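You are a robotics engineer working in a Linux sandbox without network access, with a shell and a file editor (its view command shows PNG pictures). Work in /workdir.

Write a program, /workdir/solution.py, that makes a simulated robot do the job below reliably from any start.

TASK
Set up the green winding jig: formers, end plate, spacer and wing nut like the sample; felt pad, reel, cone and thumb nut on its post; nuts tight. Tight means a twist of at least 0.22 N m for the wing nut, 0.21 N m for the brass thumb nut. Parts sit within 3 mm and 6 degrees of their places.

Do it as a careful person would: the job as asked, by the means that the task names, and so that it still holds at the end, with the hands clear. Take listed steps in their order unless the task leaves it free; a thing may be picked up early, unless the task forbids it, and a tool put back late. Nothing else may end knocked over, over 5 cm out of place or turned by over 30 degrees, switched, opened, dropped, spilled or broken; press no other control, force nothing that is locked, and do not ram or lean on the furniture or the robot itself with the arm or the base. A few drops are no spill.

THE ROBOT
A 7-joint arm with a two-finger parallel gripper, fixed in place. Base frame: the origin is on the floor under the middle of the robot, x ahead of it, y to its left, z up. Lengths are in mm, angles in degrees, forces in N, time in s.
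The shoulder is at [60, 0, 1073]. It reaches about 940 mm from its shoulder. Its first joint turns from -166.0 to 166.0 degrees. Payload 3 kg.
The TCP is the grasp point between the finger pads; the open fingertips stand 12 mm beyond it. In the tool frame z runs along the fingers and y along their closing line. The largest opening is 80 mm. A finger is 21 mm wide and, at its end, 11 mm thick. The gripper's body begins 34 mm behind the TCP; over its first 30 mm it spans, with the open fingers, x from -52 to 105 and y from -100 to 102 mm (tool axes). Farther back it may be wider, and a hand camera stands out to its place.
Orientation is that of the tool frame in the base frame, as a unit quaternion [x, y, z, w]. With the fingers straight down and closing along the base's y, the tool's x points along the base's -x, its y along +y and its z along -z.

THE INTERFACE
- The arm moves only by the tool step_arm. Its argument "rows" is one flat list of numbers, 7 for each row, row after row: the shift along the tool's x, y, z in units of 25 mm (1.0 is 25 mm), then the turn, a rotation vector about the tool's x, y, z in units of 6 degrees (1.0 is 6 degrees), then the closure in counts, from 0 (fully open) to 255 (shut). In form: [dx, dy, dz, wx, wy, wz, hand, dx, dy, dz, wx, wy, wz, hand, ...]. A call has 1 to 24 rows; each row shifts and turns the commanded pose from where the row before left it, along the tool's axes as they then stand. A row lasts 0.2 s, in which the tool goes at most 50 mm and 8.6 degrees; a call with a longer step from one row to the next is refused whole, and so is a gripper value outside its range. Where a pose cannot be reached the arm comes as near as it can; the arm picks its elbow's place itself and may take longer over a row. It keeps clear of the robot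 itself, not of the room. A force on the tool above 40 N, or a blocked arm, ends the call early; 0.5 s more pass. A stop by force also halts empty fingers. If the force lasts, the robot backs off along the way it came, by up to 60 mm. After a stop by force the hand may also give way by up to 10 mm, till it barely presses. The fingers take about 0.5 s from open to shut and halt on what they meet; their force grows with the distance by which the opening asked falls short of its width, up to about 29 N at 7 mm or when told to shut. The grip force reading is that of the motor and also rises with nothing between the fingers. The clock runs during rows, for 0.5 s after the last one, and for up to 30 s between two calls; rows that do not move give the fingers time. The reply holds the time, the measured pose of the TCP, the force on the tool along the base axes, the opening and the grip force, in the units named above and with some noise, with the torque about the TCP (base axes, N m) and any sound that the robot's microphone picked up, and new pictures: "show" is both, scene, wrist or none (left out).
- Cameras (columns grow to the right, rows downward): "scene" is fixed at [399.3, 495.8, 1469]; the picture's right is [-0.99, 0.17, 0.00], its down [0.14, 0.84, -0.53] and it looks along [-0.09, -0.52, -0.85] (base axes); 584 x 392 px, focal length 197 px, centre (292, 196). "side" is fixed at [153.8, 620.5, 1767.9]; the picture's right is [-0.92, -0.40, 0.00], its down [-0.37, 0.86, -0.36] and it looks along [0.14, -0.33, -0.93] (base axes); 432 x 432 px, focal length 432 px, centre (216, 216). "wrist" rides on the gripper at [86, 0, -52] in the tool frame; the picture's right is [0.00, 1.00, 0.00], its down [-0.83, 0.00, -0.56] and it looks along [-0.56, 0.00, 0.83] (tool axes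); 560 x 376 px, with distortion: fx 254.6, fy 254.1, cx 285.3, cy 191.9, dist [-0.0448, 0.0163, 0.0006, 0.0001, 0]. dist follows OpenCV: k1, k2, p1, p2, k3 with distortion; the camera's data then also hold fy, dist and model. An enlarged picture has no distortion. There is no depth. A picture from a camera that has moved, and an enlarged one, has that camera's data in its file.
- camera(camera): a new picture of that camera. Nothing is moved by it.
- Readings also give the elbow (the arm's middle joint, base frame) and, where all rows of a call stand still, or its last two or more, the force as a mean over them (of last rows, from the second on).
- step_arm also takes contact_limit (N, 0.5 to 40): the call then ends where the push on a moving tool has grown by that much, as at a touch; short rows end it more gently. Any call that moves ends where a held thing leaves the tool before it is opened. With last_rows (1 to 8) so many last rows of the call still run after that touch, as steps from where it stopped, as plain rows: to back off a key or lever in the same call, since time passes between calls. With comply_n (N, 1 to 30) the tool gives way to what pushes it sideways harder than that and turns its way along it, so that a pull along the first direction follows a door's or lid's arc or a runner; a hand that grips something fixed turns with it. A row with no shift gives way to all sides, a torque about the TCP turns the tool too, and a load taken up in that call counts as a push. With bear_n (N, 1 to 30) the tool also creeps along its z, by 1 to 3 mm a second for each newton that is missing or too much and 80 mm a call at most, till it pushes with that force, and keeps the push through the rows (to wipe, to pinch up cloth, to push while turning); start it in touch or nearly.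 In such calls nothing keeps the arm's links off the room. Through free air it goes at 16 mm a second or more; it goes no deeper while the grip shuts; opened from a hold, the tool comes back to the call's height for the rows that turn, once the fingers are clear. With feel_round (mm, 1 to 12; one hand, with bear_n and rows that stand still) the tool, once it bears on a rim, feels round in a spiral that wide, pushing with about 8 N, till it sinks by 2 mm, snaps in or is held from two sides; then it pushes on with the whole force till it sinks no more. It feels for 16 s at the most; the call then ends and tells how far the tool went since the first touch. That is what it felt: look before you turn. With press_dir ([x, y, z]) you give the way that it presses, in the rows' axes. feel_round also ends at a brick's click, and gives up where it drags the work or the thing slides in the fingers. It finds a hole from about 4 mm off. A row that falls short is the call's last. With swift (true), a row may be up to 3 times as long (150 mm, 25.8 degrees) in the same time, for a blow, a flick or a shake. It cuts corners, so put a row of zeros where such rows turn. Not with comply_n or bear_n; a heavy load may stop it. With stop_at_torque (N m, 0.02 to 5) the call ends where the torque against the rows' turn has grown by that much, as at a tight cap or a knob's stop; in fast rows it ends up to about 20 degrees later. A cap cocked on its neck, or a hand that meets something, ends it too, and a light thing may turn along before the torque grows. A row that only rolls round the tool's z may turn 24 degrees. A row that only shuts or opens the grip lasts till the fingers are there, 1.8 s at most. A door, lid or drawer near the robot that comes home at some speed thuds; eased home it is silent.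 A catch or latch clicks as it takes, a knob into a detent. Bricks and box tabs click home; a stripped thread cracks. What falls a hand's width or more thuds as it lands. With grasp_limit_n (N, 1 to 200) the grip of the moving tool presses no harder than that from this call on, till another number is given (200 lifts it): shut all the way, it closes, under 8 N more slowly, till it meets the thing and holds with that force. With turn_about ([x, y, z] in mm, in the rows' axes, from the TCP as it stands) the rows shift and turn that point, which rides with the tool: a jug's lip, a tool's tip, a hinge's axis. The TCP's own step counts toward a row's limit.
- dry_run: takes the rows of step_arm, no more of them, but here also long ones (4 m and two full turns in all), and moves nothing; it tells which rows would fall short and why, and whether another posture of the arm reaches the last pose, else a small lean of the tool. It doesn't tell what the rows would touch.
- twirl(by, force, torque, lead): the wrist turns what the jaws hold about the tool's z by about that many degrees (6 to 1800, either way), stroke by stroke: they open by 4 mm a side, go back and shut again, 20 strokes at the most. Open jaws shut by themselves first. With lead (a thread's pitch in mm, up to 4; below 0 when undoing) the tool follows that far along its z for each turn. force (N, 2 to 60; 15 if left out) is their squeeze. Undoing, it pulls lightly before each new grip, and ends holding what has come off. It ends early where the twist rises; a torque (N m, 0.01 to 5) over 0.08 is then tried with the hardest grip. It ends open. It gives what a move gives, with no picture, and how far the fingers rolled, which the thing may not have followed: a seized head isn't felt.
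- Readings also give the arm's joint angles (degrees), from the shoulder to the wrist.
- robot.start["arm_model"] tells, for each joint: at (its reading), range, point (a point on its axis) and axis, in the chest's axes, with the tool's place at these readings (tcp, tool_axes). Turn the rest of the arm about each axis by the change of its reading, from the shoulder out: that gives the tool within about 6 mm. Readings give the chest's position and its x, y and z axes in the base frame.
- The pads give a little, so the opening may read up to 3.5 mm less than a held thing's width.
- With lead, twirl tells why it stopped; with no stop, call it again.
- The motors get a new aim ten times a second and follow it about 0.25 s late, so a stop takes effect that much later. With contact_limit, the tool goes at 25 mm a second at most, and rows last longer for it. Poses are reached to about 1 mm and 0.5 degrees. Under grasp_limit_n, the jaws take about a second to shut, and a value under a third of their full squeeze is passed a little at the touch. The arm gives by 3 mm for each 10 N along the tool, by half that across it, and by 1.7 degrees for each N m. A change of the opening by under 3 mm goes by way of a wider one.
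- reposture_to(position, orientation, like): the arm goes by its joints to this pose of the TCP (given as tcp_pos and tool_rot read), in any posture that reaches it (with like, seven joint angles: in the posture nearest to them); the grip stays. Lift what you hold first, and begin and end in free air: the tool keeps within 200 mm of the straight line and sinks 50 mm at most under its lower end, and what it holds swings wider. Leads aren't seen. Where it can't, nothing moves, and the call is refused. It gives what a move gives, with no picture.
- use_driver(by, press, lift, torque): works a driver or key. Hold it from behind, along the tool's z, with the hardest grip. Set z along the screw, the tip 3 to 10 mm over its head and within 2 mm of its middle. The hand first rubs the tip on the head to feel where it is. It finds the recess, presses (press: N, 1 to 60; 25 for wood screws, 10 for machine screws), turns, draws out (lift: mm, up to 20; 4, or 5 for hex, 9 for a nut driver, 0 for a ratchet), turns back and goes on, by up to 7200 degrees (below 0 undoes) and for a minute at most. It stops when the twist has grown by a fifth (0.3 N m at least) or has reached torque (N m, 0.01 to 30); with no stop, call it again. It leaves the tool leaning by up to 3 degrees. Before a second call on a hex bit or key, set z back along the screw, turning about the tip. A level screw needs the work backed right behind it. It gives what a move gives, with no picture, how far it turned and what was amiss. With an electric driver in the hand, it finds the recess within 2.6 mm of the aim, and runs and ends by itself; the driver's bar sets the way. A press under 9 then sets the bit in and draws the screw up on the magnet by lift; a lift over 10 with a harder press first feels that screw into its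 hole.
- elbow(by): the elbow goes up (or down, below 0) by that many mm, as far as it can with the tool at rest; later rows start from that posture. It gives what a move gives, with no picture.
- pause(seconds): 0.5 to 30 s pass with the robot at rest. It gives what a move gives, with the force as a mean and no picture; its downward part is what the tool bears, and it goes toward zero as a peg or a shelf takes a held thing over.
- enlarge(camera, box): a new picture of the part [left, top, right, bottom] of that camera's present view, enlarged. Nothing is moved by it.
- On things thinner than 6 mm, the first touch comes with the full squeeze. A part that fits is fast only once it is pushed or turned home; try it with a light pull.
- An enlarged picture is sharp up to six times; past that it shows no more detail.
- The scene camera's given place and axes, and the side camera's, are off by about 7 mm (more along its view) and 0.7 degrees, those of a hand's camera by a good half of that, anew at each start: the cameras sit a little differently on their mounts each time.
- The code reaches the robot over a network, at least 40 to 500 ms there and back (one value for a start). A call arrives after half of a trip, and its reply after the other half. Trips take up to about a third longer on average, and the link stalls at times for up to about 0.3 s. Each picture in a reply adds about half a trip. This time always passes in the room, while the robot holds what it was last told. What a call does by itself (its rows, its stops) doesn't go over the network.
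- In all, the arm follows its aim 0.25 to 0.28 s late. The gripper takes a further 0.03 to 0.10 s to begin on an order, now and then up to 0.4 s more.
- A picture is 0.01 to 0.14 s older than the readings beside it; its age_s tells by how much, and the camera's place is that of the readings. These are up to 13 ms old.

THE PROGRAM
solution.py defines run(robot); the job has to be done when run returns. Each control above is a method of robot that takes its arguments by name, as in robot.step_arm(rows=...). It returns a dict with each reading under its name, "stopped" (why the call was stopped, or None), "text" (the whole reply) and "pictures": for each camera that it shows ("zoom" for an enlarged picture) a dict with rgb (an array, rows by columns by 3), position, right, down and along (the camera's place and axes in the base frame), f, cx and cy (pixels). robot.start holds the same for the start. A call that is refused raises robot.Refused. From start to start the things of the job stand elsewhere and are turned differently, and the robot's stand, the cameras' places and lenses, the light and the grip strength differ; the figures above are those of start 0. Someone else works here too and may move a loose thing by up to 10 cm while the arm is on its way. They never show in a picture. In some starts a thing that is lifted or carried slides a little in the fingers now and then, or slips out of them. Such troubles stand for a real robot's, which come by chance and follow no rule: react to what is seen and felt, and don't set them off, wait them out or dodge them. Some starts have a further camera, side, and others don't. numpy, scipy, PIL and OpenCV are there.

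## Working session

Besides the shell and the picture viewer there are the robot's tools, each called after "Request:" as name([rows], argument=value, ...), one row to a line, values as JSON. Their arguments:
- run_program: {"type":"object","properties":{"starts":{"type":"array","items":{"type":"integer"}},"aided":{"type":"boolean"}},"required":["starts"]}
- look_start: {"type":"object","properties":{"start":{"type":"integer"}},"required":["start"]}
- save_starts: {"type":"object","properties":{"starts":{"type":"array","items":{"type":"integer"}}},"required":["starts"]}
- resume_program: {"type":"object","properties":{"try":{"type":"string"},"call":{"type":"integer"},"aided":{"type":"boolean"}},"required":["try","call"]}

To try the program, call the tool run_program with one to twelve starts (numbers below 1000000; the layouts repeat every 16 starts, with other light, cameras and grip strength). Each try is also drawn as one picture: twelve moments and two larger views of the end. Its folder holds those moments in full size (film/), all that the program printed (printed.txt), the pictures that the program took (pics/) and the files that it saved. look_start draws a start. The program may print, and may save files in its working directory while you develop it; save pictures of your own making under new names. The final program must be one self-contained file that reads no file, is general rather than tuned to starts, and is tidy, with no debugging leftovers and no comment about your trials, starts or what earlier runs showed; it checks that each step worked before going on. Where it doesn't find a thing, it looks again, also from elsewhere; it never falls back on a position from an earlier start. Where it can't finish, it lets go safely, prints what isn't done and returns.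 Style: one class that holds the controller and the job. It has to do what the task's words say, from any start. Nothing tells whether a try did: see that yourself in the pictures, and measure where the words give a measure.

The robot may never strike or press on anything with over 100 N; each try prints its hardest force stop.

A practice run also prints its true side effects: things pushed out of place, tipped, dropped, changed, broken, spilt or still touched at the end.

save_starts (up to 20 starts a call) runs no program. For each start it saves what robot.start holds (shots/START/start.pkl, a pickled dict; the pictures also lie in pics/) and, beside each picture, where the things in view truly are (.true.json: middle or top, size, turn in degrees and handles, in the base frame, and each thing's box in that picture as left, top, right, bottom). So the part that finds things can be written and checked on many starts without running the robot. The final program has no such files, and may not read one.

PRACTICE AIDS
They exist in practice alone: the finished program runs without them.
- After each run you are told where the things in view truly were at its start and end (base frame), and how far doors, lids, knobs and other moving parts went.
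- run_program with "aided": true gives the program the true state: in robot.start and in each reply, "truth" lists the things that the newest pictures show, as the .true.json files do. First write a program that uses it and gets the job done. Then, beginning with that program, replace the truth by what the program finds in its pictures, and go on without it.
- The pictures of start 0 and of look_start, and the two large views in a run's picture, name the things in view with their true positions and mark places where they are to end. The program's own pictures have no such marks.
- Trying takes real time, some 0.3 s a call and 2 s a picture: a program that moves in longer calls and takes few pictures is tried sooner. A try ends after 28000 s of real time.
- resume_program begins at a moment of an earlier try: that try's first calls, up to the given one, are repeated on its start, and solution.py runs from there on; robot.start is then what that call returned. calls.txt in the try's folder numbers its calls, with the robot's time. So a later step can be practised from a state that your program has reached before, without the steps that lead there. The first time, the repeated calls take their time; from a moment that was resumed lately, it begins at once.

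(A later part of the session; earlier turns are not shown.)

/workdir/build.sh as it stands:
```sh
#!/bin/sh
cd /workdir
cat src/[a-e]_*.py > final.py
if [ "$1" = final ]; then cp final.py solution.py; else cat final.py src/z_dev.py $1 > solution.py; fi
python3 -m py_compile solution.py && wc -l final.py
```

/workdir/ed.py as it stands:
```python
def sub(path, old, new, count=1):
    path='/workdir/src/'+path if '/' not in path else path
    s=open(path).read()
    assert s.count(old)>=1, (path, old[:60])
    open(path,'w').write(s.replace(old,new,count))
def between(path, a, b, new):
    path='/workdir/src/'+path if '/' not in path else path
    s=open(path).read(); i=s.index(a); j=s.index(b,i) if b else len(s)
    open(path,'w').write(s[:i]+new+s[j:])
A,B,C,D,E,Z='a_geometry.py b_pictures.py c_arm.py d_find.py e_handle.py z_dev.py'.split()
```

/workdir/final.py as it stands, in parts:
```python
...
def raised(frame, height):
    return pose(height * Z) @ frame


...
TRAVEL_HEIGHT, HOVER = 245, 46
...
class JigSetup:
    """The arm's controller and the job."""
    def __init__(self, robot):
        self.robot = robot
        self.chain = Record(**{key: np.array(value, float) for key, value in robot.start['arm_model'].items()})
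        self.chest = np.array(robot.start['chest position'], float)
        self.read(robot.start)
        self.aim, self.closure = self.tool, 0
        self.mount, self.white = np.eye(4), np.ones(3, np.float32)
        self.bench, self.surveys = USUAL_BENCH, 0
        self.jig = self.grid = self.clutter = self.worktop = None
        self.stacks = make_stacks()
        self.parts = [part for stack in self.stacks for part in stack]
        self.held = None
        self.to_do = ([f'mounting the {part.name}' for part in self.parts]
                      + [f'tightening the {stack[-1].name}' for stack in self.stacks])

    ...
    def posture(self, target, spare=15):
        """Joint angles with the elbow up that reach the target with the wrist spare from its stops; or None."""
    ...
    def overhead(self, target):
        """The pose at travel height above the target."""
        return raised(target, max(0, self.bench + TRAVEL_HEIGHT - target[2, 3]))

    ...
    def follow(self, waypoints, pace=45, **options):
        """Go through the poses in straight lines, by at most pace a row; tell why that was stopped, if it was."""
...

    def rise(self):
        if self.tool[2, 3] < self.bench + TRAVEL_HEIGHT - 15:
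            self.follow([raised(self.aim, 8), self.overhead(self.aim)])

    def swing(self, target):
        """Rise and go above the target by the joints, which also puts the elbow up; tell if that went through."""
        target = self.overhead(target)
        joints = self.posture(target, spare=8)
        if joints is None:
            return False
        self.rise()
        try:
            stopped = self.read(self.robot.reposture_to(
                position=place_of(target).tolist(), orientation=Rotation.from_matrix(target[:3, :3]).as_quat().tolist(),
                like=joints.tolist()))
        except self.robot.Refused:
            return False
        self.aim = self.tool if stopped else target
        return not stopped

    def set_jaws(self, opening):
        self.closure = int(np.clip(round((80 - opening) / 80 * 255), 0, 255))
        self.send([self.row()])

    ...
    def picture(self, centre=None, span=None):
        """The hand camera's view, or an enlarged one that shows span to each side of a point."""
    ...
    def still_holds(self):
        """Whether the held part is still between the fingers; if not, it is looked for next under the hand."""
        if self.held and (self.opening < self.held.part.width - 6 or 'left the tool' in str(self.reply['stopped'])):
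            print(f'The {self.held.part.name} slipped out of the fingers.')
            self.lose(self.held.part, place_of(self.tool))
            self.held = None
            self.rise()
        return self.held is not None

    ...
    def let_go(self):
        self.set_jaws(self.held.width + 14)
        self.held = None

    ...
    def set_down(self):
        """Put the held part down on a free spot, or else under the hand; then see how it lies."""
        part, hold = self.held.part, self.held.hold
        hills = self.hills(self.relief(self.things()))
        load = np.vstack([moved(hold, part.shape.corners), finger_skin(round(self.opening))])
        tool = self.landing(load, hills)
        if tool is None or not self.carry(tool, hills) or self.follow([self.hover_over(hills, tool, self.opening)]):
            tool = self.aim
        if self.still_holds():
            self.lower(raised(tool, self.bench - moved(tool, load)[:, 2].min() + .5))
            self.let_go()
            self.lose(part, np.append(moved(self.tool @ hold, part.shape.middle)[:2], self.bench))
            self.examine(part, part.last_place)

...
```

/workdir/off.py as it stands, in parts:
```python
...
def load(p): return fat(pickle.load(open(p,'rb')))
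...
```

Request:
run_program(starts=[160,161,162,163,164,165,166,167,168,169,174,175])

```text
start 160: the program ran to its end; ended at 1151 s after 664 calls; force stops 44, the hardest at 60 N; side effects: none; picture: runs/052_start160/film.png
truly, at the start (base frame, mm): largest former middle [484.0, 265.0, 767.0], turned -32.0 degrees; large former middle [326.0, 416.0, 767.0], turned 106.0 degrees; small former middle [557.0, 146.0, 767.0], turned -103.0 degrees; smallest former middle [395.0, 324.0, 767.0], turned -39.0 degrees; end plate middle [372.0, 531.0, 765.0], turned -139.0 degrees; aluminium spacer middle [472.0, 511.0, 768.0], turned -56.0 degrees; red felt pad middle [550.0, 366.0, 764.0], turned -57.0 degrees; copper reel middle [602.0, 320.0, 782.0], turned -45.0 degrees; black cone middle [243.0, 615.0, 770.0], turned -157.0 degrees; wing nut middle [447.0, 445.0, 768.0], turned 58.0 degrees; brass thumb nut middle [230.0, 446.0, 773.0], turned 8.0 degrees; oil can middle [704.0, 364.0, 853.0], turned 155.0 degrees
truly, at the end (base frame, mm): largest former middle [161.0, 602.0, 819.0], turned -45.0 degrees; large former middle [161.0, 602.0, 834.0], turned 135.0 degrees; small former middle [161.0, 603.0, 849.0], turned -45.0 degrees; smallest former middle [161.0, 603.0, 864.0], turned -45.0 degrees; end plate middle [161.0, 603.0, 877.0], turned -45.0 degrees; aluminium spacer middle [161.0, 602.0, 890.0], turned -24.0 degrees; red felt pad middle [246.0, 517.0, 784.0], turned 83.0 degrees; copper reel middle [246.0, 518.0, 810.0], turned 51.0 degrees; black cone middle [246.0, 517.0, 834.0], turned 149.0 degrees; wing nut middle [161.0, 602.0, 906.0], turned -12.0 degrees; brass thumb nut middle [246.0, 518.0, 849.0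], turned -40.0 degrees; cone holder middle [85.0, 679.0, 768.0], turned 45.0 degrees; plastic tub middle [502.0, 700.0, 803.0], turned 135.0 degrees; parts tray middle [318.0, 813.0, 772.0], turned 135.0 degrees; sample former set middle [53.0, 781.0, 823.0], turned -45.0 degrees
The smallest former slipped out of the fingers.
The wing nut slipped out of the fingers.
The jig is set up and both nuts are tight.

start 161: the program ran to its end; ended at 770 s after 426 calls; force stops 0; side effects: none; picture: runs/052_start161/film.png
truly, at the start (base frame, mm): largest former middle [677.0, 255.0, 767.0], turned 21.0 degrees; large former middle [523.0, 203.0, 767.0], turned 152.0 degrees; small former middle [863.0, 11.0, 767.0], turned -29.0 degrees; smallest former middle [643.0, 92.0, 767.0], turned -144.0 degrees; end plate middle [561.0, 391.0, 765.0], turned 55.0 degrees; aluminium spacer middle [715.0, 36.0, 768.0], turned -93.0 degrees; red felt pad middle [774.0, -64.0, 764.0], turned -4.0 degrees; copper reel middle [729.0, 142.0, 782.0], turned -55.0 degrees; black cone middle [489.0, 461.0, 768.0], turned 13.0 degrees; wing nut middle [555.0, 306.0, 768.0], turned 103.0 degrees; brass thumb nut middle [408.0, 540.0, 767.0], turned 96.0 degrees
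truly, at the end (base frame, mm): largest former middle [373.0, 390.0, 819.0], turned 135.0 degrees; large former middle [373.0, 390.0, 834.0], turned 135.0 degrees; small former middle [373.0, 390.0, 849.0], turned -45.0 degrees; smallest former middle [373.0, 390.0, 864.0], turned -45.0 degrees; end plate middle [373.0, 390.0, 877.0], turned 135.0 degrees; aluminium spacer middle [373.0, 390.0, 890.0], turned -40.0 degrees; red felt pad middle [458.0, 306.0, 784.0], turned 46.0 degrees; copper reel middle [458.0, 305.0, 810.0], turned -4.0 degrees; black cone middle [459.0, 305.0, 834.0], turned 61.0 degrees; wing nut middle [373.0, 390.0, 906.0], turned 139.0 degrees; brass thumb nut middle [458.0, 305.0, 849.0], turned 54.0 degrees; cone holder middle [340.0, 506.0, 768.0], turned 37.0 degrees; plastic tub middle [714.0, 488.0, 803.0], turned 135.0 degrees; parts tray middle [530.0, 601.0, 772.0], turned 135.0 degrees; sample former set middle [265.0, 569.0, 823.0], turned -45.0 degrees
The jig is set up and both nuts are tight.

start 162: the program ran to its end; ended at 850 s after 471 calls; force stops 0; side effects: none; picture: runs/052_start162/film.png
truly, at the start (base frame, mm): largest former middle [701.0, -307.0, 767.0], turned -93.0 degrees; large former middle [825.0, -70.0, 767.0], turned -59.0 degrees; small former middle [692.0, -468.0, 767.0], turned 180.0 degrees; smallest former middle [689.0, -166.0, 767.0], turned 83.0 degrees; end plate middle [807.0, 101.0, 765.0], turned -162.0 degrees; aluminium spacer middle [697.0, -98.0, 768.0], turned 125.0 degrees; red felt pad middle [773.0, -495.0, 764.0], turned -141.0 degrees; copper reel middle [792.0, -415.0, 782.0], turned -82.0 degrees; black cone middle [844.0, 62.0, 773.0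], turned 53.0 degrees; wing nut middle [799.0, -221.0, 768.0], turned 49.0 degrees; brass thumb nut middle [768.0, 186.0, 767.0], turned -114.0 degrees
truly, at the end (base frame, mm): largest former middle [690.0, 112.0, 819.0], turned -90.0 degrees; large former middle [690.0, 112.0, 834.0], turned -90.0 degrees; small former middle [690.0, 112.0, 849.0], turned -90.0 degrees; smallest former middle [690.0, 112.0, 864.0], turned 90.0 degrees; end plate middle [690.0, 112.0, 877.0], turned -90.0 degrees; aluminium spacer middle [690.0, 112.0, 890.0], turned 142.0 degrees; red felt pad middle [690.0, -8.0, 784.0], turned -10.0 degrees; copper reel middle [690.0, -9.0, 810.0], turned 57.0 degrees; black cone middle [690.0, -8.0, 834.0], turned 22.0 degrees; wing nut middle [690.0, 112.0, 906.0], turned 102.0 degrees; brass thumb nut middle [690.0, -8.0, 849.0], turned -179.0 degrees; cone holder middle [690.0, 220.0, 768.0], turned 0.0 degrees; plastic tub middle [1000.0, -60.0, 803.0], turned 90.0 degrees; parts tray middle [951.0, 151.0, 772.0], turned 90.0 degrees; sample former set middle [740.0, 315.0, 823.0], turned -90.0 degrees
The jig is set up and both nuts are tight.

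start 163: the program ran to its end; ended at 883 s after 490 calls; force stops 0; side effects: none; picture: runs/052_start163/film.png
truly, at the start (base frame, mm): largest former middle [727.0, 157.0, 767.0], turned -50.0 degrees; large former middle [581.0, 302.0, 767.0], turned -44.0 degrees; small former middle [806.0, 57.0, 767.0], turned 125.0 degrees; smallest former middle [687.0, 251.0, 767.0], turned -31.0 degrees; end plate middle [646.0, 437.0, 765.0], turned 63.0 degrees; aluminium spacer middle [742.0, 352.0, 768.0], turned -94.0 degrees; red felt pad middle [797.0, 231.0, 764.0], turned -55.0 degrees; copper reel middle [871.0, 158.0, 782.0], turned -55.0 degrees; black cone middle [315.0, 477.0, 768.0], turned -153.0 degrees; wing nut middle [541.0, 499.0, 768.0], turned 135.0 degrees; brass thumb nut middle [560.0, 390.0, 767.0], turned -43.0 degrees
truly, at the end (base frame, mm): largest former middle [409.0, 496.0, 819.0], turned -45.0 degrees; large former middle [409.0, 496.0, 834.0], turned -45.0 degrees; small former middle [409.0, 496.0, 849.0], turned 135.0 degrees; smallest former middle [409.0, 496.0, 864.0], turned -45.0 degrees; end plate middle [409.0, 496.0, 877.0], turned 134.0 degrees; aluminium spacer middle [409.0, 497.0, 890.0], turned -63.0 degrees; red felt pad middle [494.0, 412.0, 784.0], turned 57.0 degrees; copper reel middle [494.0, 411.0, 810.0], turned 129.0 degrees; black cone middle [494.0, 412.0, 834.0], turned 33.0 degrees; wing nut middle [409.0, 496.0, 906.0], turned -82.0 degrees; brass thumb nut middle [494.0, 412.0, 849.0], turned 105.0 degrees; cone holder middle [332.0, 573.0, 768.0], turned 45.0 degrees; plastic tub middle [750.0, 594.0, 803.0], turned 135.0 degrees; parts tray middle [566.0, 707.0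, 772.0], turned 135.0 degrees; sample former set middle [301.0, 675.0, 823.0], turned -45.0 degrees
The jig is set up and both nuts are tight.

start 164: the program ran to its end; ended at 779 s after 464 calls; force stops 0; side effects: none; picture: runs/052_start164/film.png
truly, at the start (base frame, mm): largest former middle [301.0, 535.0, 767.0], turned 57.0 degrees; large former middle [200.0, 454.0, 767.0], turned -116.0 degrees; small former middle [366.0, 240.0, 767.0], turned -55.0 degrees; smallest former middle [287.0, 330.0, 767.0], turned -54.0 degrees; end plate middle [394.0, 429.0, 765.0], turned -46.0 degrees; aluminium spacer middle [122.0, 390.0, 768.0], turned 160.0 degrees; red felt pad middle [486.0, 261.0, 764.0], turned 5.0 degrees; copper reel middle [455.0, 152.0, 782.0], turned 114.0 degrees; black cone middle [43.0, 686.0, 768.0], turned 64.0 degrees; wing nut middle [215.0, 609.0, 768.0], turned 125.0 degrees; brass thumb nut middle [149.0, 479.0, 775.0], turned -114.0 degrees; oil can middle [562.0, 364.0, 853.0], turned 155.0 degrees
truly, at the end (base frame, mm): largest former middle [20.0, 603.0, 819.0], turned 135.0 degrees; large former middle [20.0, 603.0, 834.0], turned -45.0 degrees; small former middle [20.0, 603.0, 849.0], turned -45.0 degrees; smallest former middle [20.0, 603.0, 864.0], turned -45.0 degrees; end plate middle [20.0, 602.0, 877.0], turned -44.0 degrees; aluminium spacer middle [20.0, 602.0, 890.0], turned 168.0 degrees; red felt pad middle [104.0, 518.0, 784.0], turned 55.0 degrees; copper reel middle [105.0, 518.0, 810.0], turned 174.0 degrees; black cone middle [105.0, 518.0, 834.0], turned -179.0 degrees; wing nut middle [20.0, 602.0, 906.0], turned 149.0 degrees; brass thumb nut middle [105.0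, 518.0, 849.0], turned 22.0 degrees; cone holder middle [-57.0, 679.0, 768.0], turned 45.0 degrees; plastic tub middle [361.0, 700.0, 803.0], turned 135.0 degrees; parts tray middle [177.0, 813.0, 772.0], turned 135.0 degrees; sample former set middle [-88.0, 781.0, 823.0], turned -45.0 degrees
The jig is set up and both nuts are tight.

start 165: the program ran to its end; ended at 771 s after 432 calls; force stops 0; side effects: none; picture: runs/052_start165/film.png
truly, at the start (base frame, mm): largest former middle [580.0, 119.0, 767.0], turned -44.0 degrees; large former middle [381.0, 220.0, 767.0], turned -84.0 degrees; small former middle [628.0, -7.0, 767.0], turned -16.0 degrees; smallest former middle [487.0, 154.0, 767.0], turned -51.0 degrees; end plate middle [548.0, 325.0, 765.0], turned 67.0 degrees; aluminium spacer middle [390.0, 440.0, 768.0], turned -66.0 degrees; red felt pad middle [745.0, 35.0, 764.0], turned -80.0 degrees; copper reel middle [620.0, 237.0, 782.0], turned -132.0 degrees; black cone middle [330.0, 491.0, 768.0], turned -37.0 degrees; wing nut middle [381.0, 528.0, 768.0], turned 49.0 degrees; brass thumb nut middle [460.0, 366.0, 767.0], turned 74.0 degrees; oil can middle [810.0, 187.0, 853.0], turned 155.0 degrees
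truly, at the end (base frame, mm): largest former middle [267.0, 426.0, 819.0], turned -45.0 degrees; large former middle [267.0, 426.0, 834.0], turned -45.0 degrees; small former middle [267.0, 425.0, 849.0], turned 135.0 degrees; smallest former middle [267.0, 426.0, 864.0], turned -45.0 degrees; end plate middle [267.0, 426.0, 877.0], turned 135.0 degrees; aluminium spacer middle [267.0, 426.0, 890.0], turned -54.0 degrees; red felt pad middle [352.0, 341.0, 784.0], turned -28.0 degrees; copper reel middle [352.0, 341.0, 810.0], turned 28.0 degrees; black cone middle [352.0, 341.0, 834.0], turned 145.0 degrees; wing nut middle [267.0, 426.0, 906.0], turned 125.0 degrees; brass thumb nut middle [352.0, 341.0, 849.0], turned 60.0 degrees; cone holder middle [191.0, 502.0, 768.0], turned 45.0 degrees; plastic tub middle [608.0, 523.0, 803.0], turned 135.0 degrees; parts tray middle [424.0, 636.0, 772.0], turned 135.0 degrees; sample former set middle [159.0, 605.0, 823.0], turned -45.0 degrees
The jig is set up and both nuts are tight.

start 166: the program ran to its end; ended at 841 s after 436 calls; force stops 0; side effects: none; picture: runs/052_start166/film.png
truly, at the start (base frame, mm): largest former middle [586.0, 184.0, 767.0], turned -48.0 degrees; large former middle [408.0, 293.0, 767.0], turned -41.0 degrees; small former middle [660.0, 94.0, 767.0], turned 170.0 degrees; smallest former middle [553.0, 299.0, 767.0], turned -34.0 degrees; end plate middle [507.0, 374.0, 765.0], turned 116.0 degrees; aluminium spacer middle [493.0, 214.0, 768.0], turned 109.0 degrees; red felt pad middle [659.0, 256.0, 764.0], turned -46.0 degrees; copper reel middle [709.0, 214.0, 782.0], turned -45.0 degrees; black cone middle [396.0, 520.0, 768.0], turned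 -62.0 degrees; wing nut middle [454.0, 477.0, 768.0], turned -158.0 degrees; brass thumb nut middle [330.0, 533.0, 767.0], turned 27.0 degrees
truly, at the end (base frame, mm): largest former middle [267.0, 496.0, 819.0], turned -45.0 degrees; large former middle [267.0, 496.0, 834.0], turned -45.0 degrees; small former middle [267.0, 496.0, 849.0], turned 135.0 degrees; smallest former middle [267.0, 497.0, 864.0], turned -45.0 degrees; end plate middle [267.0, 496.0, 877.0], turned 135.0 degrees; aluminium spacer middle [267.0, 496.0, 890.0], turned 154.0 degrees; red felt pad middle [352.0, 412.0, 784.0], turned 93.0 degrees; copper reel middle [353.0, 411.0, 810.0], turned 45.0 degrees; black cone middle [352.0, 411.0, 834.0], turned -93.0 degrees; wing nut middle [267.0, 496.0, 906.0], turned 132.0 degrees; brass thumb nut middle [352.0, 412.0, 849.0], turned 9.0 degrees; cone holder middle [191.0, 573.0, 768.0], turned 45.0 degrees; plastic tub middle [608.0, 594.0, 803.0], turned 135.0 degrees; parts tray middle [424.0, 707.0, 772.0], turned 135.0 degrees; sample former set middle [159.0, 675.0, 823.0], turned -45.0 degrees
The jig is set up and both nuts are tight.

start 167: the program ran to its end; ended at 894 s after 443 calls; force stops 0; side effects: none; picture: runs/052_start167/film.png
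truly, at the start (base frame, mm): largest former middle [181.0, -638.0, 767.0], turned -128.0 degrees; large former middle [367.0, -426.0, 767.0], turned -96.0 degrees; small former middle [98.0, -708.0, 767.0], turned 70.0 degrees; smallest former middle [237.0, -538.0, 767.0], turned 132.0 degrees; end plate middle [553.0, -447.0, 765.0], turned 57.0 degrees; aluminium spacer middle [288.0, -613.0, 768.0], turned 13.0 degrees; red felt pad middle [392.0, -631.0, 764.0], turned -63.0 degrees; copper reel middle [202.0, -770.0, 782.0], turned -140.0 degrees; black cone middle [447.0, -526.0, 768.0], turned 74.0 degrees; wing nut middle [337.0, -678.0, 768.0], turned -3.0 degrees; brass thumb nut middle [571.0, -363.0, 767.0], turned 144.0 degrees
truly, at the end (base frame, mm): largest former middle [532.0, -303.0, 819.0], turned -135.0 degrees; large former middle [532.0, -303.0, 834.0], turned -135.0 degrees; small former middle [532.0, -303.0, 849.0], turned 45.0 degrees; smallest former middle [532.0, -303.0, 864.0], turned -135.0 degrees; end plate middle [532.0, -303.0, 877.0], turned 45.0 degrees; aluminium spacer middle [531.0, -303.0, 890.0], turned 49.0 degrees; red felt pad middle [446.0, -388.0, 784.0], turned -13.0 degrees; copper reel middle [446.0, -388.0, 810.0], turned -91.0 degrees; black cone middle [446.0, -388.0, 834.0], turned 83.0 degrees; wing nut middle [532.0, -303.0, 906.0], turned 32.0 degrees; brass thumb nut middle [447.0, -388.0, 849.0], turned -67.0 degrees; cone holder middle [608.0, -226.0, 768.0], turned -45.0 degrees; plastic tub middle [629.0, -644.0, 803.0], turned 45.0 degrees; parts tray middle [742.0, -460.0, 772.0], turned 45.0 degrees; sample former set middle [711.0, -195.0, 823.0], turned -135.0 degrees
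The jig is set up and both nuts are tight.

start 168: the program ran to its end; ended at 622 s after 387 calls; force stops 0; side effects: none; picture: runs/052_start168/film.png
truly, at the start (base frame, mm): largest former middle [647.0, 184.0, 767.0], turned -48.0 degrees; large former middle [506.0, 325.0, 767.0], turned -58.0 degrees; small former middle [733.0, 39.0, 767.0], turned 46.0 degrees; smallest former middle [581.0, 256.0, 767.0], turned -45.0 degrees; end plate middle [631.0, 388.0, 765.0], turned 41.0 degrees; aluminium spacer middle [694.0, 118.0, 768.0], turned 163.0 degrees; red felt pad middle [690.0, 299.0, 764.0], turned -39.0 degrees; copper reel middle [784.0, 171.0, 782.0], turned 19.0 degrees; black cone middle [495.0, 532.0, 768.0], turned -54.0 degrees; wing nut middle [538.0, 189.0, 768.0], turned -79.0 degrees; brass thumb nut middle [540.0, 489.0, 767.0], turned 35.0 degrees
truly, at the end (base frame, mm): largest former middle [338.0, 496.0, 819.0], turned -45.0 degrees; large former middle [338.0, 496.0, 834.0], turned -45.0 degrees; small former middle [338.0, 496.0, 849.0], turned 135.0 degrees; smallest former middle [338.0, 496.0, 864.0], turned -45.0 degrees; end plate middle [338.0, 496.0, 877.0], turned 135.0 degrees; aluminium spacer middle [338.0, 496.0, 890.0], turned -145.0 degrees; red felt pad middle [423.0, 411.0, 784.0], turned 139.0 degrees; copper reel middle [423.0, 411.0, 810.0], turned 88.0 degrees; black cone middle [423.0, 411.0, 834.0], turned -53.0 degrees; wing nut middle [338.0, 496.0, 906.0], turned -38.0 degrees; brass thumb nut middle [423.0, 412.0, 849.0], turned 107.0 degrees; cone holder middle [262.0, 573.0, 768.0], turned 45.0 degrees; plastic tub middle [679.0, 594.0, 803.0], turned 135.0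 degrees; parts tray middle [495.0, 707.0, 772.0], turned 135.0 degrees; sample former set middle [230.0, 675.0, 823.0], turned -45.0 degrees
The jig is set up and both nuts are tight.

start 169: the program ran to its end; ended at 876 s after 504 calls; force stops 0; side effects: none; picture: runs/052_start169/film.png
truly, at the start (base frame, mm): largest former middle [745.0, 142.0, 767.0], turned -45.0 degrees; large former middle [567.0, 245.0, 767.0], turned -123.0 degrees; small former middle [828.0, 40.0, 767.0], turned -5.0 degrees; smallest former middle [694.0, 289.0, 767.0], turned -59.0 degrees; end plate middle [587.0, 499.0, 765.0], turned -137.0 degrees; aluminium spacer middle [519.0, 541.0, 768.0], turned -152.0 degrees; red felt pad middle [837.0, 286.0, 764.0], turned 97.0 degrees; copper reel middle [629.0, 373.0, 782.0], turned 145.0 degrees; black cone middle [469.0, 594.0, 768.0], turned 177.0 degrees; wing nut middle [874.0, 145.0, 768.0], turned 172.0 degrees; brass thumb nut middle [415.0, 396.0, 770.0], turned -114.0 degrees; cone holder middle [368.0, 537.0, 768.0], turned 45.0 degrees; sample former set middle [336.0, 640.0, 823.0], turned -45.0 degrees
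truly, at the end (base frame, mm): largest former middle [444.0, 461.0, 819.0], turned -45.0 degrees; large former middle [444.0, 461.0, 834.0], turned -45.0 degrees; small former middle [444.0, 461.0, 849.0], turned -45.0 degrees; smallest former middle [444.0, 461.0, 864.0], turned -45.0 degrees; end plate middle [444.0, 461.0, 877.0], turned -45.0 degrees; aluminium spacer middle [445.0, 461.0, 890.0], turned -158.0 degrees; red felt pad middle [528.0, 376.0, 784.0], turned -118.0 degrees; copper reel middle [529.0, 376.0, 810.0], turned 146.0 degrees; black cone middle [529.0, 376.0, 834.0], turned 108.0 degrees; wing nut middle [444.0, 461.0, 906.0], turned -41.0 degrees; brass thumb nut middle [529.0, 376.0, 849.0], turned -40.0 degrees; cone holder middle [368.0, 537.0, 768.0], turned 45.0 degrees; plastic tub middle [785.0, 559.0, 803.0], turned 135.0 degrees; parts tray middle [601.0, 672.0, 772.0], turned 135.0 degrees; sample former set middle [336.0, 640.0, 823.0], turned -45.0 degrees
The jig is set up and both nuts are tight.

start 174: the program ran to its end; ended at 960 s after 509 calls; force stops 0; side effects: none; picture: runs/052_start174/film.png
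truly, at the start (base frame, mm): largest former middle [239.0, -636.0, 767.0], turned -134.0 degrees; large former middle [418.0, -482.0, 767.0], turned 103.0 degrees; small former middle [154.0, -716.0, 767.0], turned -89.0 degrees; smallest former middle [355.0, -575.0, 767.0], turned -132.0 degrees; end plate middle [626.0, -440.0, 765.0], turned 68.0 degrees; aluminium spacer middle [268.0, -553.0, 768.0], turned -53.0 degrees; red felt pad middle [530.0, -518.0, 764.0], turned 5.0 degrees; copper reel middle [300.0, -762.0, 782.0], turned -134.0 degrees; black cone middle [469.0, -327.0, 768.0], turned -38.0 degrees; wing nut middle [459.0, -596.0, 768.0], turned 88.0 degrees; brass thumb nut middle [650.0, -437.0, 777.0], turned -128.0 degrees
truly, at the end (base frame, mm): largest former middle [567.0, -338.0, 819.0], turned -137.0 degrees; large former middle [567.0, -338.0, 834.0], turned 45.0 degrees; small former middle [567.0, -338.0, 849.0], turned 45.0 degrees; smallest former middle [567.0, -338.0, 864.0], turned -135.0 degrees; end plate middle [567.0, -338.0, 877.0], turned 45.0 degrees; aluminium spacer middle [567.0, -339.0, 889.0], turned -15.0 degrees; red felt pad middle [482.0, -422.0, 784.0], turned -42.0 degrees; copper reel middle [482.0, -423.0, 810.0], turned -41.0 degrees; black cone middle [482.0, -423.0, 834.0], turned 35.0 degrees; wing nut middle [567.0, -338.0, 906.0], turned -166.0 degrees; brass thumb nut middle [482.0, -423.0, 849.0], turned -74.0 degrees; cone holder middle [643.0, -262.0, 768.0], turned -45.0 degrees; plastic tub middle [665.0, -679.0, 803.0], turned 45.0 degrees; parts tray middle [778.0, -495.0, 772.0], turned 45.0 degrees; sample former set middle [746.0, -230.0, 823.0], turned -135.0 degrees
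The jig is set up and both nuts are tight.

start 175: the program ran to its end; ended at 995 s after 492 calls; force stops 0; side effects: none; picture: runs/052_start175/film.png
truly, at the start (base frame, mm): largest former middle [620.0, -293.0, 767.0], turned -96.0 degrees; large former middle [569.0, -76.0, 767.0], turned -17.0 degrees; small former middle [782.0, -142.0, 767.0], turned -133.0 degrees; smallest former middle [632.0, -198.0, 767.0], turned -91.0 degrees; end plate middle [787.0, -25.0, 765.0], turned -61.0 degrees; aluminium spacer middle [726.0, 152.0, 768.0], turned 101.0 degrees; red felt pad middle [588.0, -430.0, 764.0], turned 3.0 degrees; copper reel middle [727.0, -360.0, 782.0], turned -91.0 degrees; black cone middle [588.0, 151.0, 780.0], turned 6.0 degrees; wing nut middle [725.0, -461.0, 768.0], turned -159.0 degrees; brass thumb nut middle [681.0, 230.0, 772.0], turned 126.0 degrees; cone holder middle [640.0, 270.0, 768.0], turned 0.0 degrees; sample former set middle [690.0, 365.0, 823.0], turned -90.0 degrees
truly, at the end (base frame, mm): largest former middle [640.0, 162.0, 819.0], turned -90.0 degrees; large former middle [640.0, 162.0, 834.0], turned 90.0 degrees; small former middle [640.0, 162.0, 849.0], turned -90.0 degrees; smallest former middle [640.0, 162.0, 864.0], turned -90.0 degrees; end plate middle [640.0, 162.0, 877.0], turned -90.0 degrees; aluminium spacer middle [640.0, 161.0, 890.0], turned 65.0 degrees; red felt pad middle [640.0, 41.0, 784.0], turned 53.0 degrees; copper reel middle [640.0, 42.0, 810.0], turned -13.0 degrees; black cone middle [640.0, 42.0, 834.0], turned -131.0 degrees; wing nut middle [640.0, 162.0, 906.0], turned -75.0 degrees; brass thumb nut middle [640.0, 42.0, 849.0],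 turned 100.0 degrees; cone holder middle [640.0, 270.0, 768.0], turned 0.0 degrees; plastic tub middle [950.0, -10.0, 803.0], turned 90.0 degrees; parts tray middle [900.0, 200.0, 772.0], turned 90.0 degrees; sample former set middle [690.0, 365.0, 823.0], turned -90.0 degrees
The spacer slipped out of the fingers.
The jig is set up and both nuts are tight.
```

```bash
cd /workdir; cp solution.py tmp/final_052.py; rm -rf src_v3; cp -r src src_v3; ls runs/052_start160 runs/052_start160/film; ls runs/052_start160/pics | wc -l; python3 - <<'EOF'
L=[l.split() for l in open('/workdir/runs/052_start160/calls.txt')]
print(L[0], L[300])
print(' '.join(l[0]+':'+l[1].split('.')[0]+l[3][0] for l in L if l[3]!='step_arm' and l[3]!='reposture_to'))
EOF
ls runs/052_start160/pics | head -4
```

```text
runs/052_start160:
calls.txt
film
film.png
pics
printed.txt
solution.py

runs/052_start160/film:
00_0s.png
01_40s.png
02_75s.png
03_148s.png
04_193s.png
05_279s.png
06_350s.png
07_488s.png
08_607s.png
09_843s.png
10_988s.png
11_1151s.png
314
['1', '0.9', 's', 'step_arm'] ['301', '504.1', 's', 'camera']
3:4c 5:6e 7:8e 9:14e 11:17e 13:20e 16:24c 18:26c 20:27c 22:29c 24:31c 26:33c 28:35c 30:37c 32:40c 34:42c 36:44c 38:47c 40:49c 42:51c 44:54c 46:57c 48:60c 50:62c 52:75e 54:78e 56:81e 58:85e 60:87e 62:90e 64:106e 66:108e 68:111e 70:123e 72:125e 74:127e 78:143e 89:167e 91:169e 93:172e 97:186e 107:202e 109:204e 111:207e 115:221e 120:232e 126:240e 131:245e 136:255e 141:262e 146:268e 152:280e 157:288e 162:294e 170:304c 172:306c 174:308c 176:309c 180:316e 185:325e 235:385e 237:391e 239:396e 242:408c 244:409c 246:411c 248:412c 250:416e 252:418e 254:420e 256:432e 258:434e 260:436e 262:447e 264:451e 266:454e 268:463e 270:465e 272:467e 275:479c 277:481c 279:482c 281:483c 283:486c 285:487c 287:489c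 289:492c 291:493c 293:496c 295:497c 297:499c 299:501c 301:504c 303:505c 305:507c 307:509c 309:514e 311:516e 313:522e 315:533e 317:536e 319:542e 321:552e 323:557e 325:560e 327:569e 329:572e 331:578e 333:589e 335:593e 337:598e 339:607e 341:612e 343:615e 345:624e 347:626e 349:633e 353:649e 358:658e 366:670e 371:679e 376:688e 382:695e 387:701e 395:714c 397:716c 399:718c 401:720c 403:723e 405:726e 407:732e 411:746e 417:759e 423:770e 461:832e 466:840e 472:851e 480:864e 485:871e 495:892e 497:894e 499:900e 503:907e 508:916e 513:923e 518:931e 523:939e 531:954e 536:962e 541:972e 547:982e 609:1071e 639:1117e 661:1148e
000_scene.json
000_scene.png
000_side.json
000_side.png
```

View /workdir/runs/052_start160/film.png

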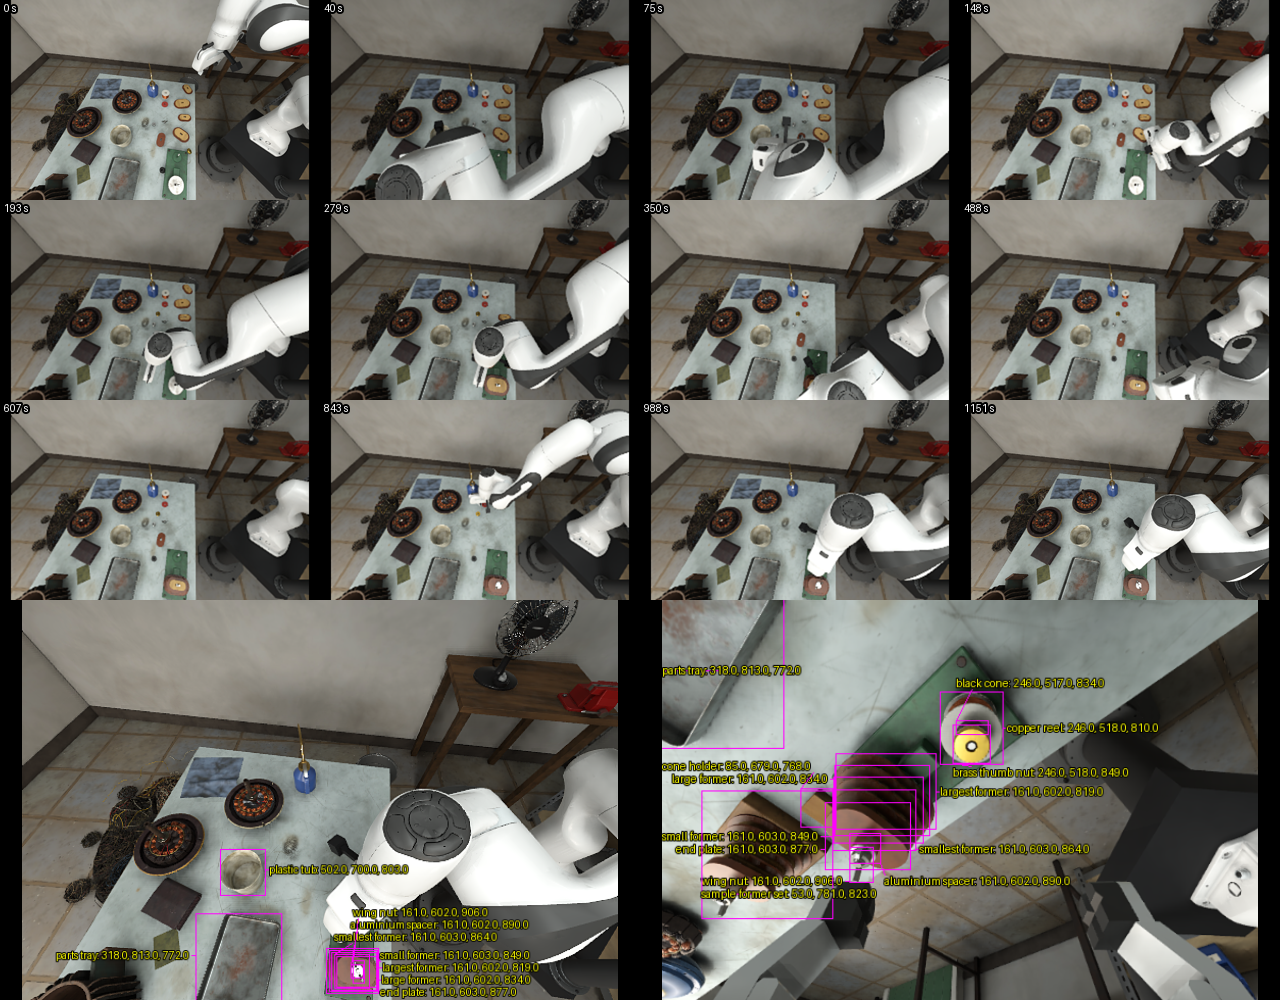

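```bash
cd /workdir && sed -n '176,240p' runs/052_start160/calls.txt | awk '{printf "%s:%s%s ", $1,$2,substr($4,1,1)}'; echo; ls runs/052_start160/pics | grep png | sed -n '68,76p' | tr '\n' ' '; python3 - <<'EOF'
import glob,json,cv2,numpy as np
L=[l.split() for l in open('/workdir/runs/052_start160/calls.txt')]
calls=[int(l[0]) for l in L if l[3] in('camera','enlarge')]
P=[p for p in sorted(glob.glob('/workdir/runs/052_start160/pics/*.png')) if '/000_' not in p]
print(len(calls),len(P))
ims=[]
for c in (157,162,180,185,235,237,239):
    p=P[calls.index(c)]; j=json.load(open(p[:-3]+'json')); print(c,p[-14:],j.get('position'),j.get('along'))
    ims.append(cv2.resize(cv2.imread(p),(400,308)))
ims.append(cv2.resize(cv2.imread('/workdir/runs/052_start160/film/06_350s.png'),(400,308)))
cv2.imwrite('/workdir/tmp/vv.png',np.vstack([np.hstack(ims[:4]),np.hstack(ims[4:])]))
EOF
```

```text
176:309.5c 177:313.6r 178:314.6s 179:316.1s 180:316.2e 181:317.1s 182:319.7s 183:320.7s 184:325.0s 185:325.1e 186:326.6s 187:328.4s 188:329.4s 189:330.5s 190:331.5s 191:332.9r 192:334.1s 193:335.1r 194:336.2s 195:337.3r 196:338.4s 197:339.5r 198:340.6s 199:342.2r 200:343.3s 201:344.4r 202:345.4s 203:346.8r 204:347.8s 205:349.6r 206:350.6s 207:351.7r 208:352.8s 209:353.9r 210:355.0s 211:356.1r 212:357.1s 213:358.3s 214:359.3r 215:360.4s 216:361.6r 217:362.7s 218:364.0r 219:365.0s 220:366.3r 221:367.4s 222:369.0r 223:370.0s 224:371.3r 225:372.4s 226:373.4r 227:374.5s 228:375.5r 229:376.6s 230:377.7r 231:378.8s 232:379.8r 233:381.1s 234:385.2r 235:385.3e 236:391.8r 237:391.8e 238:396.6r 239:396.7e 240:406.1s 
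277_wrist.png 279_wrist.png 282_wrist.png 284_zoom.png 286_zoom.png 288_zoom.png 290_zoom.png 292_zoom.png 295_zoom.png 154 154
157 s/183_zoom.png [98.7, 540.1, 976.9] [0.3974, 0.4001, -0.8257]
162 s/189_zoom.png [340.0, 255.5, 875.1] [0.3486, 0.437, -0.8292]
180 s/208_zoom.png [447.8, 455.3, 875.2] [-0.3304, -0.4561, -0.8263]
185 s/213_zoom.png [221.8, 662.5, 1002.6] [-0.3993, -0.3977, -0.8261]
235 s/267_zoom.png [20.1, 501.4, 1162.9] [0.6154, 0.4393, -0.6544]
237 s/270_zoom.png [156.9, 576.2, 1216.6] [-0.033, -0.157, -0.9871]
239 s/272_zoom.png [161.5, 497.9, 1198.4] [-0.0073, 0.5672, -0.8236]
```

View /workdir/tmp/vv.png

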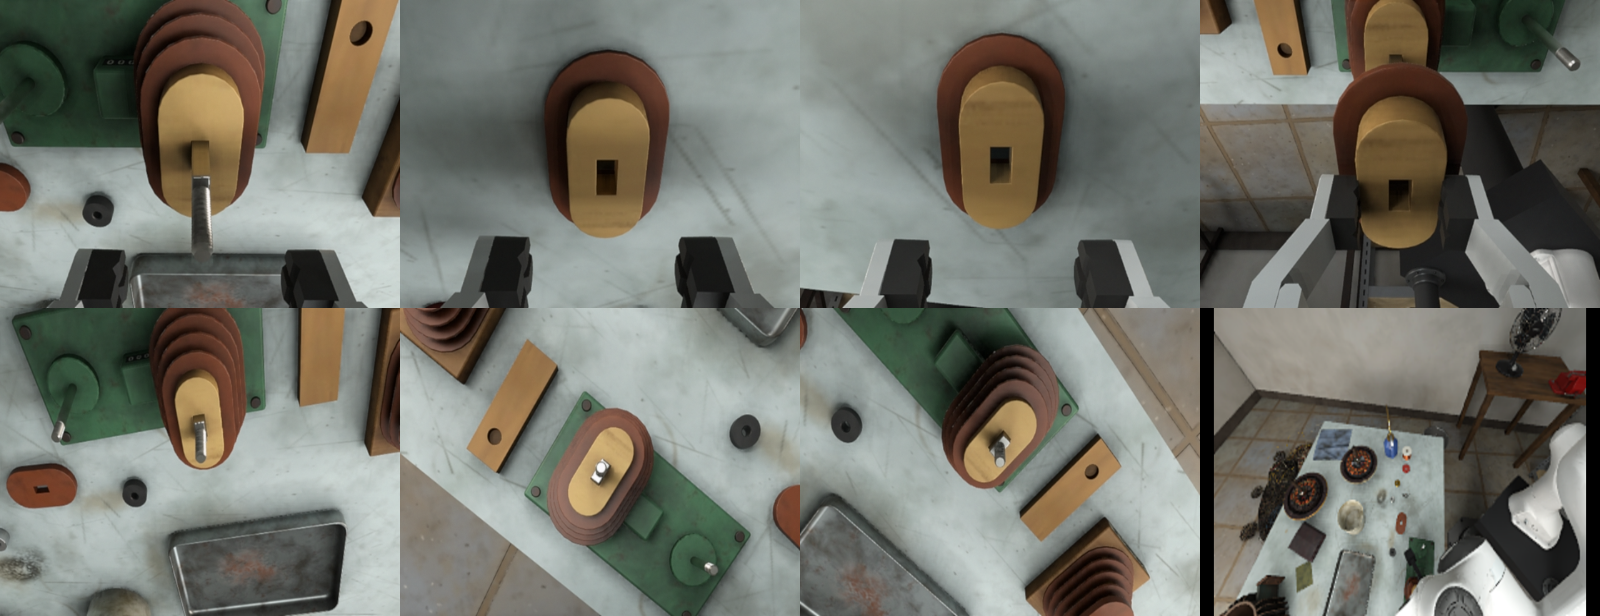

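```bash
cd /workdir && cat > xst.py <<'EOF'

def run(robot):
    job = JigSetup(robot)
    def show(t):
        r = job.reply; print(t, r['tcp_pos'], r['ft_force'], 'w', r['width'], r['finger_force'], r['stopped'])
    show('start'); job.closure = 255
    job.picture()
    job.rise(); show('rise shut')
    job.set_jaws(46); show('open')
    job.rise(); show('rise open')
    job.picture()
EOF
./build.sh xst.py
```

```text
1453 final.py
```

Request:
resume_program(try="052_start160", call=188)

```text
start 160: the program crashed; ended at 336 s after 1 calls; force stops 0; side effects: none; picture: runs/053_start160/film.png
truly, at the start (base frame, mm): largest former middle [484.0, 265.0, 767.0], turned -32.0 degrees; large former middle [326.0, 416.0, 767.0], turned 106.0 degrees; small former middle [557.0, 146.0, 767.0], turned -103.0 degrees; smallest former middle [395.0, 324.0, 767.0], turned -39.0 degrees; end plate middle [372.0, 531.0, 765.0], turned -139.0 degrees; aluminium spacer middle [472.0, 511.0, 768.0], turned -56.0 degrees; red felt pad middle [550.0, 366.0, 764.0], turned -57.0 degrees; copper reel middle [602.0, 320.0, 782.0], turned -45.0 degrees; black cone middle [243.0, 615.0, 770.0], turned -157.0 degrees; wing nut middle [447.0, 445.0, 768.0], turned 58.0 degrees; brass thumb nut middle [230.0, 446.0, 773.0], turned 8.0 degrees; oil can middle [704.0, 364.0, 853.0], turned 155.0 degrees
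truly, at the end (base frame, mm): largest former middle [161.0, 602.0, 820.0], turned -44.0 degrees; large former middle [161.0, 602.0, 835.0], turned 136.0 degrees; small former middle [161.0, 602.0, 849.0], turned -44.0 degrees; smallest former middle [162.0, 603.0, 881.0], turned -45.0 degrees; end plate middle [372.0, 531.0, 765.0], turned -139.0 degrees; aluminium spacer middle [472.0, 511.0, 768.0], turned -56.0 degrees; red felt pad middle [550.0, 366.0, 764.0], turned -57.0 degrees; copper reel middle [602.0, 320.0, 782.0], turned -45.0 degrees; black cone middle [313.0, 620.0, 768.0], turned -171.0 degrees; wing nut middle [447.0, 445.0, 768.0], turned 58.0 degrees; brass thumb nut middle [515.0, 449.0, 767.0], turned -160.0 degrees; cone holder middle [85.0, 679.0, 768.0], turned 45.0 degrees; sample former set middle [53.0, 781.0, 823.0], turned -45.0 degrees; parts tray middle [318.0, 813.0, 772.0], turned 135.0 degrees; plastic tub middle [502.0, 700.0, 803.0], turned 135.0 degrees
start [161.2, 602.5, 906.6] [-1.0, -0.2, -0.3] w 7.3 41.1 stopped in row 2: the force on the tool changed by as much as was asked; the commanded pose now lies on the row's line, as far along as the tool got
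Traceback (most recent call last):
  File "solution.py", line 1544, in run
    job.picture()
    ~~~~~~~~~~~^^
  File "solution.py", line 1513, in _pic
    keep('v%03d' % v.n, dict(view=v, tool=self.tool, opening=self.opening, truth=dict(self.robot.truth), mount=self.mount, white=self.white)); return v
                                                                                 ~~~~^^^^^^^^^^^^^^^^^^
TypeError: 'function' object is not iterable
```

```bash
cd /workdir && grep -h STOPTEXT runs/0[2-4]*/log.txt | sed 's/row [0-9]*/row N/; s/^ *//' | cut -c1-150 | sed 's/[0-9.]\+/N/g' | sort | uniq -c | sort -rn | head -20; sed -i 's/JigSetup(robot)$/JigSetup(_Spy(robot))/' xst.py; ./build.sh xst.py
```

```text
   1108 STOPTEXT stopped in row N: the force on the tool changed by as much as was asked; the commanded pose now lies on the row's line, as far along as the t
    294 STOPTEXT stopped in row N: it sank and bears again, or is held from two sides; the commanded pose is now the measured one
    285 STOPTEXT stopped in row N: the torque grew by the amount asked; the commanded pose is now the measured one
     51 STOPTEXT stopped in row N: the held thing left the tool; the commanded pose is now the measured one
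      5 STOPTEXT stopped in row N: the force on the tool passed its limit at N N (the readings are from after the stop); the commanded pose is now the measur
      3 STOPTEXT the arm fell short
      2 STOPTEXT stopped in row N: the arm was blocked (forearm on something outside); the commanded pose is now the measured one
      1 STOPTEXT stopped in row N: the arm was blocked; the commanded pose is now the measured one
1453 final.py
```

Request:
resume_program(try="052_start160", call=188)

```text
start 160: the program ran to its end; ended at 340 s after 5 calls; force stops 1, the hardest at 45 N; side effects: none; picture: runs/054_start160/film.png
truly, at the start (base frame, mm): largest former middle [484.0, 265.0, 767.0], turned -32.0 degrees; large former middle [326.0, 416.0, 767.0], turned 106.0 degrees; small former middle [557.0, 146.0, 767.0], turned -103.0 degrees; smallest former middle [395.0, 324.0, 767.0], turned -39.0 degrees; end plate middle [372.0, 531.0, 765.0], turned -139.0 degrees; aluminium spacer middle [472.0, 511.0, 768.0], turned -56.0 degrees; red felt pad middle [550.0, 366.0, 764.0], turned -57.0 degrees; copper reel middle [602.0, 320.0, 782.0], turned -45.0 degrees; black cone middle [243.0, 615.0, 770.0], turned -157.0 degrees; wing nut middle [447.0, 445.0, 768.0], turned 58.0 degrees; brass thumb nut middle [230.0, 446.0, 773.0], turned 8.0 degrees; oil can middle [704.0, 364.0, 853.0], turned 155.0 degrees
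truly, at the end (base frame, mm): largest former middle [161.0, 602.0, 820.0], turned -44.0 degrees; large former middle [161.0, 602.0, 835.0], turned 136.0 degrees; small former middle [161.0, 602.0, 849.0], turned -44.0 degrees; smallest former middle [162.0, 603.0, 881.0], turned -45.0 degrees; end plate middle [372.0, 531.0, 765.0], turned -139.0 degrees; aluminium spacer middle [472.0, 511.0, 768.0], turned -56.0 degrees; red felt pad middle [550.0, 366.0, 764.0], turned -57.0 degrees; copper reel middle [602.0, 320.0, 782.0], turned -45.0 degrees; black cone middle [313.0, 620.0, 768.0], turned -171.0 degrees; wing nut middle [447.0, 445.0, 768.0], turned 58.0 degrees; brass thumb nut middle [515.0, 449.0, 767.0], turned -160.0 degrees; cone holder middle [85.0, 679.0, 768.0], turned 45.0 degrees; sample former set middle [53.0, 781.0, 823.0], turned -45.0 degrees; parts tray middle [318.0, 813.0, 772.0], turned 135.0 degrees; plastic tub middle [502.0, 700.0, 803.0], turned 135.0 degrees
start [161.2, 602.5, 906.6] [-1.0, -0.2, -0.3] w 7.3 41.1 stopped in row 2: the force on the tool changed by as much as was asked; the commanded pose now lies on the row's line, as far along as the tool got
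rise shut [161.2, 602.5, 906.7] [2.3, 3.7, -1.4] w 7.3 42.0 stopped in row 3: the force on the tool passed its limit at 45 N (the readings are from after the stop); the commanded pose is now the measured one
open [161.2, 602.6, 906.8] [-0.2, 0.9, 0.1] w 46.4 0.1 None
rise open [160.2, 602.0, 1005.2] [-0.3, -0.4, -0.1] w 46.4 0.1 None
```

```bash
cd /workdir && cat > tmp/e64.py <<'EOF'
from ed import *
sub(C, "self.aim, self.closure = self.tool, 0", "self.aim, self.closure, self.snags = self.tool, 0, 0")
between(C, "    def rise(self):", "    def swing(self", '''    def rise(self):
        """Go straight up to travel height; tell if nothing held the hand back."""
        low = self.tool[2, 3] < self.bench + TRAVEL_HEIGHT - 15
        caught = low and 'force' in str(self.follow([raised(self.aim, 8), self.overhead(self.aim)]))
        self.snags = self.snags + 1 if caught else 0
        return not caught

''')
sub(C, '''        target = self.overhead(target)
        joints = self.posture(target, spare=8)
        if joints is None:
            return False
        self.rise()
''', '''        if self.snags > 2:
            raise RuntimeError('the hand is caught on something')
        target = self.overhead(target)
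        joints = self.posture(target, spare=8)
        if joints is None or not self.rise():
            return False
''')
sub(E, '''        """Whether the held part is still between the fingers; if not, it is looked for next under the hand."""
''', '''        """Whether the part is still between the fingers; if not, they open, as they may have shut on a pin."""
''')
sub(E, '''            self.held = None
            self.rise()
        return self.held is not None''', '''            self.let_go()
            self.rise()
        return self.held is not None''')
sub(E, '''            if self.still_holds():
                self.follow([raised(self.aim, start[2, 3] + 15 - self.aim[2, 3])], pace=15)
        return False
''', '''            back = raised(self.aim, start[2, 3] + 15 - self.aim[2, 3])
            if self.still_holds() and self.follow([back], pace=15, contact_limit=15):
                return self.still_holds()
        return False
''')
EOF
PYTHONPATH=. python3 tmp/e64.py; ./build.sh; awk 'length>120' final.py; grep -n -A22 'def put_on_pin' final.py; grep -c 'slide_on False' runs/04*/log.txt runs/03[6-9]*/log.txt | grep -v ':0'
```

```text
1458 final.py
1273:    def put_on_pin(self):
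1274-        """Carry the held part to its pin and slide it down, or start it on the thread; tell if it is on."""
1275-        part = self.held.part
1276-        yaw = self.yaw_for_pin(part)
1277-        if yaw is None:
1278-            return False
1279-        above = raised(self.seat_of(part, yaw), part.pin.tip + 5 - part.seat)
1280-        if not self.carry(above @ inv(self.held.hold), self.hills(self.relief(self.things()))):
1281-            return False
1282-        for _ in range(3):
1283-            if not (self.still_holds() and self.measure_hold() and self.is_mountable(part, self.held.hold)):
1284-                break
1285-            start = above @ inv(self.held.hold)
1286-            if not self.follow([start], pace=10) and self.slide_on(part, self.deepest(part, yaw)):
1287-                return True
1288-            back = raised(self.aim, start[2, 3] + 15 - self.aim[2, 3])
1289-            if self.still_holds() and self.follow([back], pace=15, contact_limit=15):
1290-                return self.still_holds()
1291-        return False
1292-
1293-    def slide_on(self, part, target):
1294-        """Go down the pin to the target, feeling for the way where the part catches; tell if it got there."""
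1295-        push, width, tolerance = (6, 2, 1.5) if part.stroke else (8, 3, 3.5)
runs/040_start125/log.txt:1
```

```bash
cd /workdir && cat > tmp/e65.py <<'EOF'
from ed import *
sub(E, "if self.still_holds() and self.follow([back], pace=15, contact_limit=15):", "if self.still_holds() and 'force' in str(self.follow([back], pace=15, contact_limit=20)):")
EOF
PYTHONPATH=. python3 tmp/e65.py; ./build.sh; awk 'length>120' final.py; grep -c 'STOPTEXT.*left the tool' runs/0[34]*/log.txt | grep -v ':[01]$' | tr '\n' ' '
```

```text
1458 final.py
runs/030_start35/log.txt:3 runs/030_start38/log.txt:2 runs/030_start40/log.txt:2 runs/034_start82/log.txt:2 runs/034_start83/log.txt:2 runs/034_start95/log.txt:2 runs/038_start105/log.txt:2 runs/038_start96/log.txt:2 runs/040_start118/log.txt:2 runs/041_start120/log.txt:4 runs/041_start126/log.txt:2 runs/047_start129/log.txt:3 runs/048_start138/log.txt:2 runs/048_start141/log.txt:2 runs/048_start142/log.txt:2 
```

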